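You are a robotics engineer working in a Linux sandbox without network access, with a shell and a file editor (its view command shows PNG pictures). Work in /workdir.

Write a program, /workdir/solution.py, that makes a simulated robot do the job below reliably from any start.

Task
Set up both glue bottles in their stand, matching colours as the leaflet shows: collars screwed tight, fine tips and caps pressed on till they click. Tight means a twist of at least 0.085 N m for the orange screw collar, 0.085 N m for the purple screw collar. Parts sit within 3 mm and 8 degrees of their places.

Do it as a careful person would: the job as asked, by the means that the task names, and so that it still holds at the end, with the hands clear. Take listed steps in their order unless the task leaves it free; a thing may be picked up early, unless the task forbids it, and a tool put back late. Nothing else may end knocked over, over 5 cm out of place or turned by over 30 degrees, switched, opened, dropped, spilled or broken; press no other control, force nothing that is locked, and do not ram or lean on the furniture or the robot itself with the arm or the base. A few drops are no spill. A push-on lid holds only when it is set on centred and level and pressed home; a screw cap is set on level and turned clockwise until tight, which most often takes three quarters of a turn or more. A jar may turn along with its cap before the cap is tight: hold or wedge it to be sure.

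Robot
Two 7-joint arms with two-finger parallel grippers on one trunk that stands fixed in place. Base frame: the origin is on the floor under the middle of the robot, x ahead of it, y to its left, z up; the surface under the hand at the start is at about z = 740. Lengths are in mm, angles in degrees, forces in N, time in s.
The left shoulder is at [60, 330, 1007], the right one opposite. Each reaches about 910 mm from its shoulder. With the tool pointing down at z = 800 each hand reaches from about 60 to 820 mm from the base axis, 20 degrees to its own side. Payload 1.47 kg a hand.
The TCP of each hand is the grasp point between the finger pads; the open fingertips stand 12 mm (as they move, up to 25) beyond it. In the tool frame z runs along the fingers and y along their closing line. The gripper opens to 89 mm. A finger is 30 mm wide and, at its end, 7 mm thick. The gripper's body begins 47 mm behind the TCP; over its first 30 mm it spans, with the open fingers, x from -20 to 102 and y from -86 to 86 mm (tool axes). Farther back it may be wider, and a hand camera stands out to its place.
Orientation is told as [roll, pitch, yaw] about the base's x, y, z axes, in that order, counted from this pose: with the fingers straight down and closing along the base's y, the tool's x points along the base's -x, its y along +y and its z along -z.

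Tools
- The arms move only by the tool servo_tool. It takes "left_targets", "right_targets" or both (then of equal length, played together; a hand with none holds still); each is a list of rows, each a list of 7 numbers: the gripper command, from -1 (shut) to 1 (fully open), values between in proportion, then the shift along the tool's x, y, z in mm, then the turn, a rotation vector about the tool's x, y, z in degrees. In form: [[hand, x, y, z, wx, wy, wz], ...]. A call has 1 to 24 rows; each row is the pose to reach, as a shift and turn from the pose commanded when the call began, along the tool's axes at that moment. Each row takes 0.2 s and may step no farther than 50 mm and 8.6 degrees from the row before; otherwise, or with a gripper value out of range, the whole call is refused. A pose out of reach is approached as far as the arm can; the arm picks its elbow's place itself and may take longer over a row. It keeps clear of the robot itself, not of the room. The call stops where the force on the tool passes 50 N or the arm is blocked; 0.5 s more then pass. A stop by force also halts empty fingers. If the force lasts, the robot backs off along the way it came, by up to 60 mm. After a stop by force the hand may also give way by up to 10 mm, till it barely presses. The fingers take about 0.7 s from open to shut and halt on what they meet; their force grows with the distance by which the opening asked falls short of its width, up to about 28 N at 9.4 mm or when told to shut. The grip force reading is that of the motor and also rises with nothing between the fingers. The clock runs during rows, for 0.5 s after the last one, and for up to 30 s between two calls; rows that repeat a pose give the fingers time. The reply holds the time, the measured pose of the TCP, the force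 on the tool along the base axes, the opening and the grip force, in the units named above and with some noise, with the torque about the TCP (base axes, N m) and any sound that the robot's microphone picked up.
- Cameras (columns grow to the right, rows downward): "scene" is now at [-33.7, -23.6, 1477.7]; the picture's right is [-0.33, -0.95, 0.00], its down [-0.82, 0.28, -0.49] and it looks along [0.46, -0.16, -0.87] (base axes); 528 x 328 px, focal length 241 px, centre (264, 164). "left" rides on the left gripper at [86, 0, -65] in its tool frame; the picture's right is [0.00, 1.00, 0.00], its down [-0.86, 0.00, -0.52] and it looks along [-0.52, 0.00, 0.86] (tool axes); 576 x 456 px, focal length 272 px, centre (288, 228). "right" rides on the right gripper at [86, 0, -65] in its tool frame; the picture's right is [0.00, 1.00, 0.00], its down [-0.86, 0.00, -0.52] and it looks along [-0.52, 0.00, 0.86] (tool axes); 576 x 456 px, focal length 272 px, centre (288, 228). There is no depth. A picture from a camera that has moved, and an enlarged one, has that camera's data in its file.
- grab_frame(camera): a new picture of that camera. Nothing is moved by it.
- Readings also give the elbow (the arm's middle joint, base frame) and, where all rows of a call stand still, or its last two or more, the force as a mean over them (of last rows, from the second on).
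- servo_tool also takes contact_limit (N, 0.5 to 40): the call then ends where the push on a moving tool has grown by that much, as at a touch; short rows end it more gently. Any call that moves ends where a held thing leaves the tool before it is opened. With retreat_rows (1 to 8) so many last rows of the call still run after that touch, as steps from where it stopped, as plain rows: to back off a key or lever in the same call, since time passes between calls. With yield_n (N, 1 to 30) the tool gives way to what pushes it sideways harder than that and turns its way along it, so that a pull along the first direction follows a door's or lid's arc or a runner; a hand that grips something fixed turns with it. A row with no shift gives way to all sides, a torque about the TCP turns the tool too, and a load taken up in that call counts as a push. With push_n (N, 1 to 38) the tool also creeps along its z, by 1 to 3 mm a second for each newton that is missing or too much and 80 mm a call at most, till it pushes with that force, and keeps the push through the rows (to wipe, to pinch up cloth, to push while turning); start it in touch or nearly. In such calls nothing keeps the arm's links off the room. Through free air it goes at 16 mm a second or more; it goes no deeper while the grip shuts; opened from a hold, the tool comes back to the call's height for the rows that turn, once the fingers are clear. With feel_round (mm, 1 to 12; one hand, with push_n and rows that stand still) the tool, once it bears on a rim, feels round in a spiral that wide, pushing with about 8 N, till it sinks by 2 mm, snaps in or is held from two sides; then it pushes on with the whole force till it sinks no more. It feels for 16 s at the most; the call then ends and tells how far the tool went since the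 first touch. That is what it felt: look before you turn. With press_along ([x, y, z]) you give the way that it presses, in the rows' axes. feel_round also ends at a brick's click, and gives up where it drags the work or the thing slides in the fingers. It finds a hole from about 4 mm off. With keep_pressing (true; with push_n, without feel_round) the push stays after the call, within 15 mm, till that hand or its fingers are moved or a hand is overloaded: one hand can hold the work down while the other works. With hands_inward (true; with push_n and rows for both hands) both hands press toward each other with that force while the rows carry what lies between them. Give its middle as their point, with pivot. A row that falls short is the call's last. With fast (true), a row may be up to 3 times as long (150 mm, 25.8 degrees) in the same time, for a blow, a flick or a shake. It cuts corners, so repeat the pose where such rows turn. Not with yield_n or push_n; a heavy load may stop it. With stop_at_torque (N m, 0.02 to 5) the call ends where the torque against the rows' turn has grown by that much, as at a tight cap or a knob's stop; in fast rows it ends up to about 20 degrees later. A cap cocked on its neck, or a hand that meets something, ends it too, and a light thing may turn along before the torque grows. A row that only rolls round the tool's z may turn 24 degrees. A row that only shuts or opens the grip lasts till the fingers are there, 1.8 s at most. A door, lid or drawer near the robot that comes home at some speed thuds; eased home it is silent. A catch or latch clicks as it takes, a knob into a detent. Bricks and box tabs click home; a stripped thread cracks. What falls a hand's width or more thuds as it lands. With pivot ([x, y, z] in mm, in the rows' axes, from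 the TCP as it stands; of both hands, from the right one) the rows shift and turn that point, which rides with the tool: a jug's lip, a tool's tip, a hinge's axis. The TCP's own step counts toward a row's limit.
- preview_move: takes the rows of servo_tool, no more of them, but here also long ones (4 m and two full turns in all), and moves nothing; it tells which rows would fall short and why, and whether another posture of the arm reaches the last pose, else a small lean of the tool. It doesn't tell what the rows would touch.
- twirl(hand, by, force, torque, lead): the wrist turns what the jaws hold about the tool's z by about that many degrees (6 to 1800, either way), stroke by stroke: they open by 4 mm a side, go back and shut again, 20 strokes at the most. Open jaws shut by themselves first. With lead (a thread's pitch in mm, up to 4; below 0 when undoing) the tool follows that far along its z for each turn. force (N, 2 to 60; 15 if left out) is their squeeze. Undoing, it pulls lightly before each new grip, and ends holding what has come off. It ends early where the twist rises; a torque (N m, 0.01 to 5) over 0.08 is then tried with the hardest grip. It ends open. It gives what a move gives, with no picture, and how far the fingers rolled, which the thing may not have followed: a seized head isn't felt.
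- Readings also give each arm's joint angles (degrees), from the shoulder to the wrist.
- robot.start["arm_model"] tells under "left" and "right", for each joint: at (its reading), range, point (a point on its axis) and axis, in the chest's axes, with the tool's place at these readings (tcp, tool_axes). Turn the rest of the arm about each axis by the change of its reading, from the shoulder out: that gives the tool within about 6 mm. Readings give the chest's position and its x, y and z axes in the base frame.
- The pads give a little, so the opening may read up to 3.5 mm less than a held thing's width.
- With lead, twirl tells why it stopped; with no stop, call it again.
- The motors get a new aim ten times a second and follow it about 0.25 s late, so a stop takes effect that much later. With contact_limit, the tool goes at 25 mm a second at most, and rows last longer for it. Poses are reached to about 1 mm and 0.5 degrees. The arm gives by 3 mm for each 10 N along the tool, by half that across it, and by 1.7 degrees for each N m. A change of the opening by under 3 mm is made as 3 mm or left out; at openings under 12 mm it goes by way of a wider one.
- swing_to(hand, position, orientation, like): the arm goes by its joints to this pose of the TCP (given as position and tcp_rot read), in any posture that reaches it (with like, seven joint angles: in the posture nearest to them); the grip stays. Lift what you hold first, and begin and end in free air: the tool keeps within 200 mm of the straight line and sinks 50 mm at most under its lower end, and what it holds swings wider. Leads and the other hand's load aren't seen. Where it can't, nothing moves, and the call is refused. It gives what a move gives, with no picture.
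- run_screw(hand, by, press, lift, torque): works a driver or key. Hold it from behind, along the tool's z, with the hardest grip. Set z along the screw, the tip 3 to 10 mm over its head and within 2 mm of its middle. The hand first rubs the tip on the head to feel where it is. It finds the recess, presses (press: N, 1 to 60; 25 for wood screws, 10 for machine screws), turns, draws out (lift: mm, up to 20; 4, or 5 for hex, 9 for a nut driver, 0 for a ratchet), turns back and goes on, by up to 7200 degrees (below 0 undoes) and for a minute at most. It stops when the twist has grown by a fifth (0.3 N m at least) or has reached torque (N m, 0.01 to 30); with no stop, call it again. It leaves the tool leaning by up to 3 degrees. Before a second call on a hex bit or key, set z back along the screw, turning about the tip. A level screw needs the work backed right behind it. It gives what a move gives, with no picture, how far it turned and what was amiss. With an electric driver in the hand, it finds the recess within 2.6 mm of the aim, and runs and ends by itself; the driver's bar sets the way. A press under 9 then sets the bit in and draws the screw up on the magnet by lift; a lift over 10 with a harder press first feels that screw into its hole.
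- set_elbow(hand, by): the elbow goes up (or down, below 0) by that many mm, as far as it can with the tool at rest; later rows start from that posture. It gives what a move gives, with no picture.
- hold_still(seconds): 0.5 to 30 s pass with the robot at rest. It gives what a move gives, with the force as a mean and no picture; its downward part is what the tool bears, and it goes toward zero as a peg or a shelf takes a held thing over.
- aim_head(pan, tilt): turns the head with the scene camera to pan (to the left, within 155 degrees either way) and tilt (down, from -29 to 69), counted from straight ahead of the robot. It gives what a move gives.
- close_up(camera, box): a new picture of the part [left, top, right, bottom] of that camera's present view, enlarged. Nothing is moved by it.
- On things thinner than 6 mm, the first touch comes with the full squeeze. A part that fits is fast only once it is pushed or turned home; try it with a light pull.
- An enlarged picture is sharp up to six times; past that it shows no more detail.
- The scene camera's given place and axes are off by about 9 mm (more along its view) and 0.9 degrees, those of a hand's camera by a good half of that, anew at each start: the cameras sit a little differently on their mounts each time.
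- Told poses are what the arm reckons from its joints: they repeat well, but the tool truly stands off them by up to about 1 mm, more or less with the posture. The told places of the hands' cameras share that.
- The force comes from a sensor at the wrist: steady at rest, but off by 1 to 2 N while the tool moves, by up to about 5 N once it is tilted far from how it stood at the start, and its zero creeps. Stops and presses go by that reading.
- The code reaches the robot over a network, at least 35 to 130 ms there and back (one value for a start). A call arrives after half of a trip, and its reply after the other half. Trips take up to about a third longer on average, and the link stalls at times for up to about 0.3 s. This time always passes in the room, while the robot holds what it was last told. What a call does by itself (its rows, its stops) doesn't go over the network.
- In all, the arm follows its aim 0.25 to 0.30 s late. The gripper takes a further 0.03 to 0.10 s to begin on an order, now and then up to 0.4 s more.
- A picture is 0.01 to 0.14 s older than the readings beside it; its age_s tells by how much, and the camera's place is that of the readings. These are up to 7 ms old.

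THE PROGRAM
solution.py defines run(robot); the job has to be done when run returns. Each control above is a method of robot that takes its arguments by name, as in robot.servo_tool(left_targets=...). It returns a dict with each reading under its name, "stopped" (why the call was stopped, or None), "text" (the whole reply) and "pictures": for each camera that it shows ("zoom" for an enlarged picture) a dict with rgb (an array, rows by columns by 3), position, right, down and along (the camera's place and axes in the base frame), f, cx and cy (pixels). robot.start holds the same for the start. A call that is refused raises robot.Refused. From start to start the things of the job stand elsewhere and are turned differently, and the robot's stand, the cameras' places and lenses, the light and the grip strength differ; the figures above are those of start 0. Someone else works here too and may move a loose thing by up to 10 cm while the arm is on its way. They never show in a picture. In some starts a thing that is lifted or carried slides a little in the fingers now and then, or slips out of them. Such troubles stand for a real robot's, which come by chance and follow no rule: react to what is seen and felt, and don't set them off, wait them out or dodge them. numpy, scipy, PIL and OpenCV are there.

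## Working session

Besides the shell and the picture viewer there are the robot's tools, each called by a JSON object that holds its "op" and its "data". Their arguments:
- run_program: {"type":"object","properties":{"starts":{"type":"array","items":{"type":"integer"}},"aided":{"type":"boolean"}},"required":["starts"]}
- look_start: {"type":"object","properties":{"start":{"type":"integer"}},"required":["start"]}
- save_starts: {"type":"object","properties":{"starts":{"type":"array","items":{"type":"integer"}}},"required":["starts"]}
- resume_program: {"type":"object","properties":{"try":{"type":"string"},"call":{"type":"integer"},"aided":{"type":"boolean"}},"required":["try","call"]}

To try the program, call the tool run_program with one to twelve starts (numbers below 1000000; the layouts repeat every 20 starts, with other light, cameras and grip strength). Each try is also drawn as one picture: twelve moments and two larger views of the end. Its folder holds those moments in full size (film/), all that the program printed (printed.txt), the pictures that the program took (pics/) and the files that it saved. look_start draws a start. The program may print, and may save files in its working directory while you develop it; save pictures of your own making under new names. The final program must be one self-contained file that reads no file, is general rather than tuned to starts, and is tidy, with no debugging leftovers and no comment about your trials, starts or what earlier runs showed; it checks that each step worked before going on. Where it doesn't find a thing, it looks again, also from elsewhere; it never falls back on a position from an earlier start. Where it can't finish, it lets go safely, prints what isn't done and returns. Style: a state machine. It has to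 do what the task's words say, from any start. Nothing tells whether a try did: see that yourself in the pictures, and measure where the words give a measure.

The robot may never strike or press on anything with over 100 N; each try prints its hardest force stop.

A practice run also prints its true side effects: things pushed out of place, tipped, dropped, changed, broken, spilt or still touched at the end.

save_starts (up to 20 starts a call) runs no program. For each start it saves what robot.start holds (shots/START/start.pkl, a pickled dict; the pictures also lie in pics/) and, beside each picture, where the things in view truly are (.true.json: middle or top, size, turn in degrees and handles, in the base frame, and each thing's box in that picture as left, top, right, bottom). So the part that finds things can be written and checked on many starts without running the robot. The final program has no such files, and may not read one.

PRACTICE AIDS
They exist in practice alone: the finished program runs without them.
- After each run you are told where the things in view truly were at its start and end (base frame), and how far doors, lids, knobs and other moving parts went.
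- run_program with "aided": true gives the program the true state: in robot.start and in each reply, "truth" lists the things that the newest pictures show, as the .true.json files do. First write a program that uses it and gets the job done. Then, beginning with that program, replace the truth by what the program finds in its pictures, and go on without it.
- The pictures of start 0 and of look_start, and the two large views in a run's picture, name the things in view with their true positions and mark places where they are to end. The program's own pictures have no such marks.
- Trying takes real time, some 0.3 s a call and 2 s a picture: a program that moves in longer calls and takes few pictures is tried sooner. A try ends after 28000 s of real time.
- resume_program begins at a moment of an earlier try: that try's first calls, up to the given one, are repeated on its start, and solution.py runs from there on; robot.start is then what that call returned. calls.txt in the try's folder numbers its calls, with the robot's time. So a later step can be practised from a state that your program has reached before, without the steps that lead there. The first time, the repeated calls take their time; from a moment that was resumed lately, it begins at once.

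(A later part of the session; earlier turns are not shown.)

View /workdir/v/a.png

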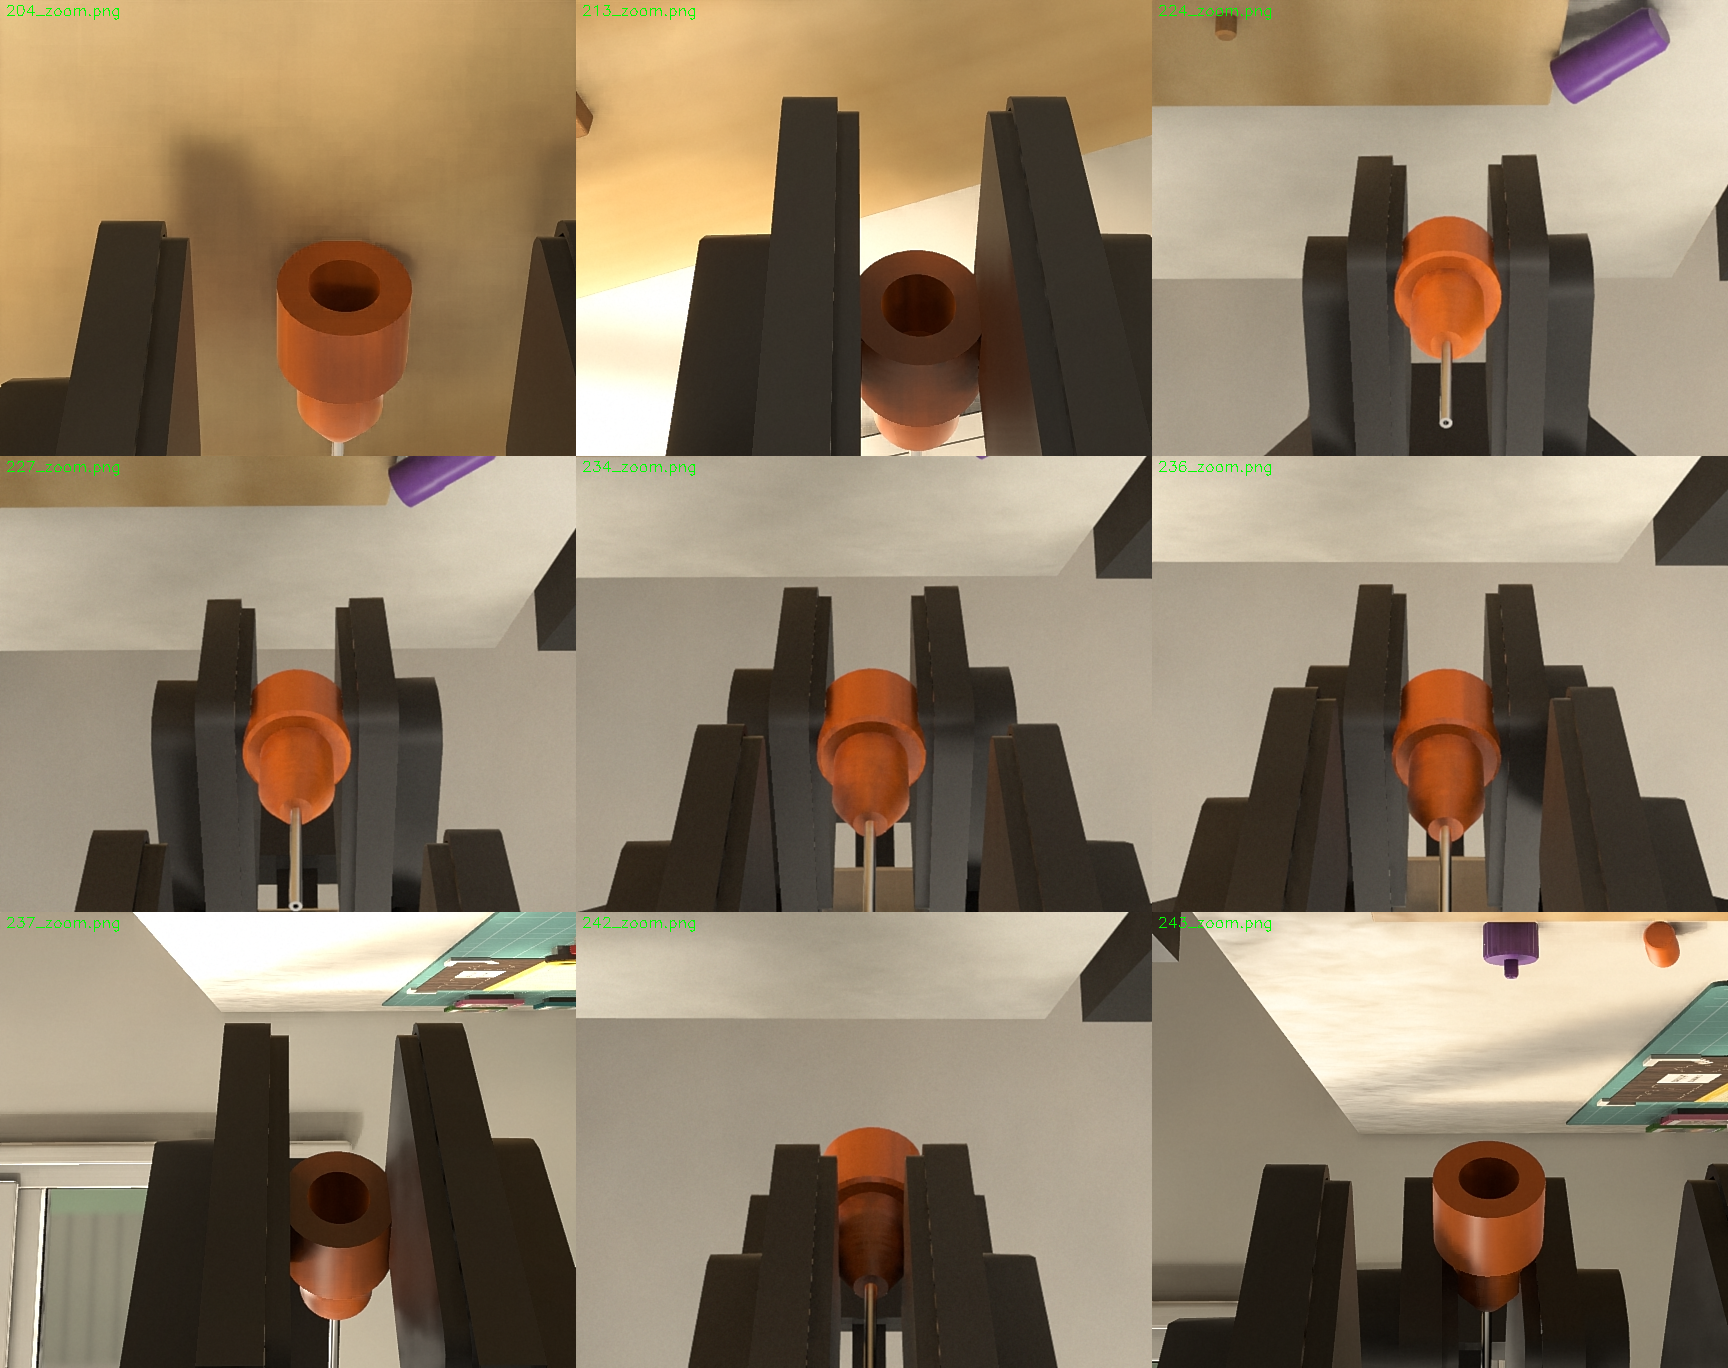

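```bash
cd /workdir && ls && ls dev runs && cat dev/x_core.py && cat dev/e8.py
```

```text
dev
m.py
mont.py
pics
runs
shots
solution.py
start0
t1.py
t2.py
t3.py
tab.py
v
dev:
e1.py
e2.py
e3.py
e4.py
e5.py
e6.py
e7.py
e8.py
x_bot.py
x_cal.py
x_core.py
x_geo.py

runs:
002_start1
003_start0
004_start0
005_start0
006_start0
007_start0
008_start0
009_start0
010_start0
011_start0
012_start0
013_start0
014_start0
import numpy as np, cv2, pickle
from scipy.spatial.transform import Rotation as Ro
np.set_printoptions(precision=2,suppress=True,linewidth=200)
R0=np.diag([-1.,1,-1])
def rot(v): return Ro.from_rotvec(np.asarray(v,float),degrees=True).as_matrix()
def rv(R): return Ro.from_matrix(R).as_rotvec(degrees=True)
def down(yaw,tilt=0): return rot([0,0,yaw])@R0@rot([0,tilt,0])
class Rig:
    def __init__(s,robot):
        s.r=robot; s.last=dict(robot.start); s.g={'left':1.,'right':1.}; s.n=0; s.log=[]
    def call(s,name,**k):
        r=getattr(s.r,name)(**k); s.n+=1
        s.last.update({a:b for a,b in r.items() if a not in('pictures',)})
        s.reply=r
        return r
    def pose(s,h):
        return np.array(s.last[h+'_position'],float), Ro.from_euler('xyz',s.last[h+'_tcp_rot'],degrees=True).as_matrix()@R0
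    def show(s,h,tag=''):
        L=s.last
        extra=[l for l in s.reply['text'].split('\n') if not l.startswith(('time','left','right','chest','head'))]
        print(s.n,tag,h,'t',L['time'],L[h+'_position'],L[h+'_tcp_rot'],'F',L[h+'_ft_force'],'T',L[h+'_torque'],'gap',L[h+'_finger_gap'],'gf',L[h+'_gripper_force'],'q',L[h+'_joint angles'],s.reply['stopped'],extra)
    def grip(s,h,gap,rows=1):
        s.g[h]=float(np.clip(gap/44.5-1,-1,1))
        return s.call('servo_tool',**{h+'_targets':[[s.g[h],0,0,0,0,0,0]]*rows})
    def move(s,h,p=None,R=None,step=40,astep=8,turn=None,**k):
        for it in range(6):
            p0,Rc=s.pose(h)
            if p is None: p=p0
            if R is None: R=Rc
            d=Rc.T@(np.asarray(p,float)-p0); w=rv(Rc.T@R)
            n=int(max(1,np.ceil(np.linalg.norm(d)/step),np.ceil(np.linalg.norm(w)/astep)))
            rows=[[s.g[h],*(d*(i+1)/n),*(w*(i+1)/n)] for i in range(min(n,24))]
            r=s.call('servo_tool',**{h+'_targets':np.array(rows).tolist()},**k)
            if n<=24 or r['stopped']: return r
    def exact(s,h,p,R=None):
        if R is None: R=s.pose(h)[1]
        s.move(h,p,R)
        for i in range(5):
            p0,Rc=s.pose(h); d=Rc.T@(p-p0); w=rv(Rc.T@R)
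            if np.linalg.norm(d[:2])<.35 and abs(d[2])<.6: break
            s.call('servo_tool',**{h+'_targets':np.array([[s.g[h],*(d-[0,0,3]),*w],[s.g[h],*d,*w]]).tolist()})
    def swing(s,h,p,R,like=None):
        k=dict(like=list(like)) if like is not None else {}
        return s.call('swing_to',hand=h,position=[float(x) for x in p],orientation=Ro.from_matrix(R@R0.T).as_euler('xyz',degrees=True).tolist(),**k)
    def shot(s,h,P=None,rad=None,tag='',box=None):
        if P is not None:
            p,R=s.pose(h)
            c=p+R@[86,0,-65]; A=R@np.array([[0,1,0],[-.856,0,-.517],[-.517,0,.856]]).T
            v=A.T@(np.asarray(P,float)-c); u=271.6*v[:2]/v[2]+[288,228]; r=max(271.6*rad/v[2],38)
            box=[u[0]-r*576/456,u[1]-r,u[0]+r*576/456,u[1]+r]
            box=np.clip(box,0,[576,456,576,456])
        if box is None: r=s.call('grab_frame',camera=h); pic=r['pictures'][h]
        else: r=s.call('close_up',camera=h,box=[int(round(b)) for b in box]); pic=r['pictures']['zoom']
        s.log.append(dict(n=s.n,tag=tag,cam=h,pic=pic,left=s.pose('left'),right=s.pose('right'),gap={k:s.last[k+'_finger_gap'] for k in s.g},truth=r.get('truth')))
        return pic
    def save(s): pickle.dump(s.log,open('log.pkl','wb'))
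def tool_for_cam(P,R,dist,off=0):
    """TCP position so that the camera's axis passes through P at dist."""
    ax=R@rot([0,off,0])@[-.517,0,.856]
    return np.asarray(P,float)-dist*ax-R@[86,0,-65]
def run(robot):
    g=Rig(robot); g.g['left']=-.2
    try: go(g)
    finally: g.save()
def tr(g,word):
    r=g.call('grab_frame',camera='scene')
    print('   T',[(t['name'][:12],t['centre'],t['yaw'],t['tilt']) for t in r['truth'] if any(w in t['name'] for w in word)])
def go(g):
    h='left'; W=['orange label','orange screw','orange fine']
    g.move(h,[430,-29,920])
    M=np.array([400.62,116.18,755.7]); a=np.array([.93,-.37,0]); a/=np.linalg.norm(a)
    x=-a; z=np.array([0,0,-1.]); R=np.c_[x,np.cross(z,x),z]
    p=M+7.5*x; p[2]=749+25+1.2
    g.swing(h,p+[0,0,120],R); g.grip(h,28); g.exact(h,p+[0,0,20],R); g.shot(h,M,25,tag='pre'); g.exact(h,p,R); g.show(h,'at')
    off=g.pose(h)[1].T@(M-g.pose(h)[0]); print(off)
    g.grip(h,0); g.show(h,'shut')
    g.move(h,p+[0,0,130],R); g.shot(h,g.pose(h)[0]+R@off,25,tag='held')
    H=np.array([300,-20,870.])
    RA=down(-90,-45); RB=down(90,-45)
    g.swing(h,H-RA@off,RA); g.exact(h,H-RA@off,RA); g.show(h,'present')
    H=g.pose(h)[0]+g.pose(h)[1]@off+np.array([-.6,-1.45,.9]); d=RA[:,0]
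    pB=H-(10.8+25)*d
    g.grip('right',24)
    g.swing('right',pB-60*d,RB); g.show('right','near'); g.shot('right',H,30,tag='offered')
    print(g.call('preview_move',right_targets=[[0,0,0,60,0,0,0]])['text'])
    g.exact('right',pB-30*d,RB); g.show('right','near'); g.shot('right',H,30,tag='offered')
    g.exact('right',pB-8*d,RB); g.show('right','near'); g.shot('right',H,30,tag='offered')
    g.move('right',pB,RB,step=2,contact_limit=4); g.show('right','there'); g.show('left'); print(pB)
    g.shot('right',H,30,tag='offered'); g.shot('left',H,30,tag='offered')
    g.grip('right',0); g.show('right','shut'); g.show('left')
    g.grip('left',28); g.show('right','released')
    g.move('left',g.pose('left')[0]-40*RA[:,2]+10*d)
    g.shot('right',H,30,tag='taken'); g.shot('left',H,30,tag='taken'); tr(g,W)
```

```bash
cd /workdir && cat dev/x_cal.py && cat dev/x_geo.py && cat dev/x_bot.py && cat tab.py m.py
```

```text
import sys,pickle; sys.path.insert(0,'dev')
from x_core import *
from scipy.optimize import least_squares
M0=np.array([[0,1,0],[-.8558,0,-.5173],[-.5173,0,.8558]]).T
def rrect(a,b,r,n=64):
    t=(np.arange(n)+.5)/n*2*np.pi
    pts=[];nr=[]
    for sx,sy,a0 in [(1,1,0),(-1,1,90),(-1,-1,180),(1,-1,270)]:
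        for t in np.radians(a0+np.linspace(10,80,6)):
            pts.append([sx*(a-r)+r*np.cos(t),sy*(b-r)+r*np.sin(t)]); nr.append([np.cos(t),np.sin(t)])
    for s in(1,-1):
        for t in np.linspace(-1,1,5): pts.append([t*(a-r),s*b]); nr.append([0,s])
        for t in np.linspace(-1,1,10): pts.append([s*a,t*(b-r)]); nr.append([s,0])
    return np.array(pts),np.array(nr,float)
def cam(e,m,src):
    c=e['pic']; A=np.array([c['right'],c['down'],c['along']]).T
    R=A@M0.T
    pos=c['position'] if src==0 else e[e['cam']][0]+R@[86.3,0,-65.2]
    return pos+R@m[:3], R@rot(m[3:6])@M0
def proj(e,C,P,k=(0,0)):
    c=e['pic']; v=(P-C[0])@C[1]; x=v[:,:2]/v[:,2:]
    x=x*(1+k[0]+k[1]*(x**2).sum(1,keepdims=True))
    return c['f']*x+[c['cx'],c['cy']]
def search(img,uv,n,L,signed):
    t=np.arange(-L,L+1.)
    tg=n[:,::-1]*[1,-1]
    prof=0
    for o in(-1.5,0,1.5):
        q=(uv+o*tg)[:,None]+t[None,:,None]*n[:,None]-.5
        prof=prof+cv2.remap(img,q[...,0].astype('f4'),q[...,1].astype('f4'),cv2.INTER_LINEAR,borderMode=cv2.BORDER_REPLICATE)
    g=(prof[:,:-2]-prof[:,2:])/6
    if not signed: g=np.linalg.norm(g,axis=2)
    i=np.clip(g.argmax(1),1,g.shape[1]-2); r=np.arange(len(i))
    a,b,c=g[r,i-1],g[r,i],g[r,i+1]
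    d=t[1:-1][i]+np.clip(.5*(a-c)/np.minimum(a-2*b+c,-1e-9),-1,1)
    ok=(uv[:,0]>4)&(uv[:,0]<572)&(uv[:,1]>4)&(uv[:,1]<452)
    return d,b,ok
def tint(rgb,col):
    x=cv2.GaussianBlur(rgb.astype('f4'),(0,0),1)+12
    return np.log(x[...,0 if col=='orange' else 2]/x[...,1])
if __name__=='__main__':
  L=[e for e in pickle.load(open('runs/004_start0/log.pkl','rb')) if e['tag']=='stand']
  for h in['left','right']:
   for src in (0,1):
    E=[e for e in L if e['cam']==h]
    x=np.r_[np.zeros(6),430,-70,777,0, 35,18,26.5,14, 0,0]
    def model(x):
        p,n=rrect(x[11],x[12],x[13]); R=rot([0,0,x[9]])
        f=lambda p,s:np.c_[p+[0,s*x[10]],np.zeros(len(p))]@R.T+x[6:9]
        return [(f(p,s),f(p+n*.1,s),f(p+n[:,::-1]*[1,-1]*.1,s)) for s in(1,-1)]
    for it,Lr in enumerate([30,25,20,12,8,5,4,3,3]):
        obs=[]
        for e in E:
            C=cam(e,x,src)
            for k,(P,Pn,Pt) in enumerate(model(x)):
                uv=proj(e,C,P,x[14:]); tg=proj(e,C,Pt,x[14:])-uv; n=tg[:,::-1]*[1,-1]; n/=np.linalg.norm(n,axis=1)[:,None]
                n*=np.sign(((proj(e,C,Pn,x[14:])-uv)*n).sum(1))[:,None]
                if it<6: d,b,ok=search(tint(e['pic']['rgb'],['orange','purple'][k]),uv,n,Lr,True)
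                else: d,b,ok=search(e['pic']['rgb'].astype('f4'),uv,n,Lr,False)
                obs.append((e,k,uv+d[:,None]*n,n,ok))
        free=np.arange(9) if it<3 else np.arange(14) if it<7 else np.arange(16)
        def res(y):
            z=x.copy(); z[free]=y; m=model(z)
            return np.concatenate([(((proj(e,cam(e,z,src),m[k][0],z[14:])-q)*n).sum(1))[ok] for e,k,q,n,ok in obs])
        s=least_squares(res,x[free],loss='soft_l1',f_scale=Lr/6,x_scale='jac'); x[free]=s.x
    print(h,src,np.round(x[:14],2),x[14:]*100,'med',np.median(abs(s.fun)),'rms',s.fun.std())
import sys,pickle; sys.path.insert(0,'dev')
from x_cal import *
MOUNT={'left':np.array([-3.85,-6.29,11.57,-.17,.43,-.19]),'right':np.array([2.71,-1.43,-.19,-.03,.46,-.2])}
TH=np.arange(48)/48*2*np.pi
def lathe(prof): return np.concatenate([np.c_[r*np.cos(TH),r*np.sin(TH),np.full(48,z)] for z,r in prof])
def frame(a):
    a=a/np.linalg.norm(a); x=np.cross([.3,.5,.81],a); x/=np.linalg.norm(x); return np.c_[x,np.cross(a,x),a]
def outline(e,C,pieces,p,R,sp=6):
    H=[]
    for k,pc in enumerate(pieces):
        uv=proj(e,C,pc@R.T+p); i=cv2.convexHull(uv.astype('f4'),returnPoints=False)[:,0]; H.append((i,uv[i]))
    out=[]
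    for k,(i,uv) in enumerate(H):
        d=np.roll(uv,-1,0)-uv; l=np.linalg.norm(d,axis=1); cs=np.r_[0,np.cumsum(l)]
        s=np.arange(sp/2,cs[-1],sp); j=np.searchsorted(cs,s)-1; w=(s-cs[j])/l[j]
        q=uv[j]+w[:,None]*d[j]; n=d[j][:,::-1]*[1,-1]/l[j][:,None]; ok=np.ones(len(q),bool)
        for m,(_,o) in enumerate(H):
            if m!=k: ok&=np.array([cv2.pointPolygonTest(o.astype('f4'),tuple(map(float,t)),True)<-2 for t in q+2*n*0])
        out.append((k,i[j][ok],i[(j+1)%len(i)][ok],w[ok],q[ok],n[ok]))
    return out
def fit(E,build,dims,p,a,col,name):
    x=np.r_[p,0,0,dims]; R0_=frame(np.array(a,float))
    for it,Lr in enumerate([40,30,20,12,8,6,5,4,4,3,3,3]):
        obs=[]
        for e in E:
            C=cam(e,MOUNT[e['cam']],1)
            for k,i,j,w,q,n in outline(e,C,build(x[5:]),x[:3],R0_@rot([x[3],x[4],0])):
                if len(q)==0: continue
                if it<7: d,b,ok=search(tint(e['pic']['rgb'],col),q,n,Lr,True)
                else: d,b,ok=search(e['pic']['rgb'].astype('f4'),q,n,Lr,False)
                obs.append((e,C,k,i,j,w,q+d[:,None]*n,n,ok))
        free=np.arange(5) if it<4 else np.arange(len(x))
        def res(y):
            z=x.copy(); z[free]=y; pcs=build(z[5:]); R=R0_@rot([z[3],z[4],0])
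            return np.concatenate([(((proj(e,C,(pcs[k][i]*(1-w[:,None])+pcs[k][j]*w[:,None])@R.T+z[:3])-q)*n).sum(1))[ok] for e,C,k,i,j,w,q,n,ok in obs]+[(z[5:]-dims)*.3])
        s=least_squares(res,x[free],loss='soft_l1',f_scale=Lr/6,x_scale='jac'); x[free]=s.x
    print(name,x[:3],(R0_@rot([x[3],x[4],0]))[:,2],x[5:],'med',np.median(abs(s.fun)))
    ims=[]
    for e in E:
        im=e['pic']['rgb'][...,::-1].copy()
        for o in outline(e,cam(e,MOUNT[e['cam']],1),build(x[5:]),x[:3],R0_@rot([x[3],x[4],0])):
            for q in o[4]: cv2.circle(im,tuple(int(t) for t in q),1,(0,255,0),-1)
        ims.append(im)
    return np.hstack(ims)
if __name__=='__main__':
    L=pickle.load(open('runs/004_start0/log.pkl','rb'))
    S=lambda t,h:[e for e in L if e['tag']==t and e['cam']==h]
    tip=lambda d:[lathe([(0,d[0]),(d[1]-.5,d[0]),(d[1],d[0]-.5)]),lathe([(5,d[2]),(d[3],d[2]),(d[4],d[5])])]
    cap=lambda d:[lathe([(0,d[0]),(d[1],d[0]),(d[1]+d[6],d[2])]),lathe([(5,d[2]),(d[3],d[2]),(d[4],d[5])])]
    col=lambda d:[lathe([(0,d[0]),(d[1],d[0]),(d[1]+1,d[0]-1)]),lathe([(5,3.3),(23,3.3),(24,2.5)])]
    a=np.array([np.cos(np.radians(-22)),np.sin(np.radians(-22)),0])
    A=fit(S('tip','left'),tip,[7,10,4.7,17,21,2],np.array([418,109,756])-18.5*a,a,'orange','tip')
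    a=np.array([np.cos(np.radians(104)),np.sin(np.radians(104)),0])
    B=fit(S('cap','right'),cap,[7.5,12,7,31,33,5.8,1],np.array([393,-405,747])-16.5*a,a,'orange','cap')
    C=fit(S('collar','left'),col,[12.4,14],np.array([292,-2,749.]),[0,0,1],'orange','collar')
    cv2.imwrite('v/a.png',cv2.resize(np.vstack([A,B,C]),None,fx=.7,fy=.7))
import sys,pickle; sys.path.insert(0,'dev')
from x_geo import *
L=pickle.load(open('runs/004_start0/log.pkl','rb'))
E=[e for e in L if e['tag']=='bottle']
T=np.arange(96)/96*2*np.pi
def sup(a,b,n,z):
    r=(abs(np.cos(T)/a)**n+abs(np.sin(T)/b)**n)**(-1/n)
    return np.c_[r*np.cos(T),r*np.sin(T),np.full(len(T),z)]
def curves(x):
    R=rot([0,0,x[3]]); a,b,n,z0,z1,rn,zn,ri=x[4:]
    return [c@R.T+[x[0],x[1],749.8] for c in[sup(a,b,n,z0),sup(a,b,n,z1),sup(rn,rn,2,zn),sup(ri,ri,2,zn)]]
x=np.array([464.6,-249,0,-125,21,12.5,2.7,4,50,8,77,6.5]); x0=x.copy()
for it,Lr in enumerate([14,12,10,8,6,5,4,4,3,3]):
    obs=[]
    for e in E:
        C=cam(e,MOUNT['right'],1)
        for k,P in enumerate(curves(x)):
            tg3=np.roll(P,-1,0)-np.roll(P,1,0); n3=np.cross(tg3,[0,0,1]); n3/=np.linalg.norm(n3,axis=1)[:,None]
            v=C[0]-P; v/=np.linalg.norm(v,axis=1)[:,None]
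            vis=(n3*v).sum(1)>.08 if k<2 else np.ones(len(P),bool)
            if not vis.any(): continue
            uv=proj(e,C,P); tg=np.roll(uv,-1,0)-np.roll(uv,1,0); n=tg[:,::-1]*[1,-1]; n/=np.linalg.norm(n,axis=1)[:,None]
            if k<2:
                n*=np.sign(((proj(e,C,P+[0,0,2*k-1])-uv)*n).sum(1))[:,None]
                d,b,ok=search(tint(e['pic']['rgb'],'orange'),uv,n,Lr,True)
            else: d,b,ok=search(cv2.GaussianBlur(e['pic']['rgb'].astype('f4'),(0,0),1),uv,n,min(Lr,4),False)
            obs.append((e,C,k,uv+d[:,None]*n,n,ok&vis))
    def res(z):
        c=curves(z)
        return np.concatenate([(((proj(e,C,c[k])-q)*n).sum(1))[ok] for e,C,k,q,n,ok in obs]+[(z-x0)*.1])
    s=least_squares(res,x,loss='soft_l1',f_scale=Lr/8,x_scale='jac'); x=s.x
print(x,np.median(abs(s.fun)))
ims=[]
for e in E:
    im=cv2.resize(e['pic']['rgb'][...,::-1],None,fx=2,fy=2)
    for P in curves(x):
        for q in proj(e,cam(e,MOUNT['right'],1),P)[::2]: cv2.circle(im,tuple(int(2*t) for t in q),1,(255,0,0),-1)
    ims.append(im[180:800,330:830])
cv2.imwrite('v/a.png',np.hstack(ims))
import json,pickle
for s in range(20):
    th={}
    for c in ['scene','left','right']:
        for t in json.load(open(f'shots/{s}/pics/000_{c}.true.json'))['things']:
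            th[t['name']]=t
    d=pickle.load(open(f'shots/{s}/start.pkl','rb'))
    print('==',s,d['left_position'],d['right_position'],d['head pan, tilt'],d['chest position'], d['pictures']['left']['f'],d['pictures']['right']['f'],d['pictures']['scene']['f'])
    for n in sorted(th):
        if 'foam' in n: continue
        t=th[n]
        print('  ',n,t['centre'],t['yaw'],t['tilt'],t['foot_top_z'], t['size'] if s==0 or 'glue' not in n and 'orange' not in n and 'purple' not in n else '', {k:v for k,v in t.items() if k not in('name','centre','yaw','tilt','foot_top_z','size','box')} or '')
import sys,cv2,numpy as np
out=sys.argv[1]; n=int(sys.argv[2]); ims=[cv2.imread(f) for f in sys.argv[3:]]
names=[f.split('/')[-1] for f in sys.argv[3:]]
h=max(i.shape[0] for i in ims); w=max(i.shape[1] for i in ims)
ims=[cv2.copyMakeBorder(i,0,h-i.shape[0],0,w-i.shape[1],0) for i in ims]
for i,nm in zip(ims,names): cv2.putText(i,nm,(5,15),0,0.5,(0,255,0),1)
while len(ims)%n: ims.append(np.zeros_like(ims[0]))
cv2.imwrite(out,np.vstack([np.hstack(ims[i:i+n]) for i in range(0,len(ims),n)]))
```

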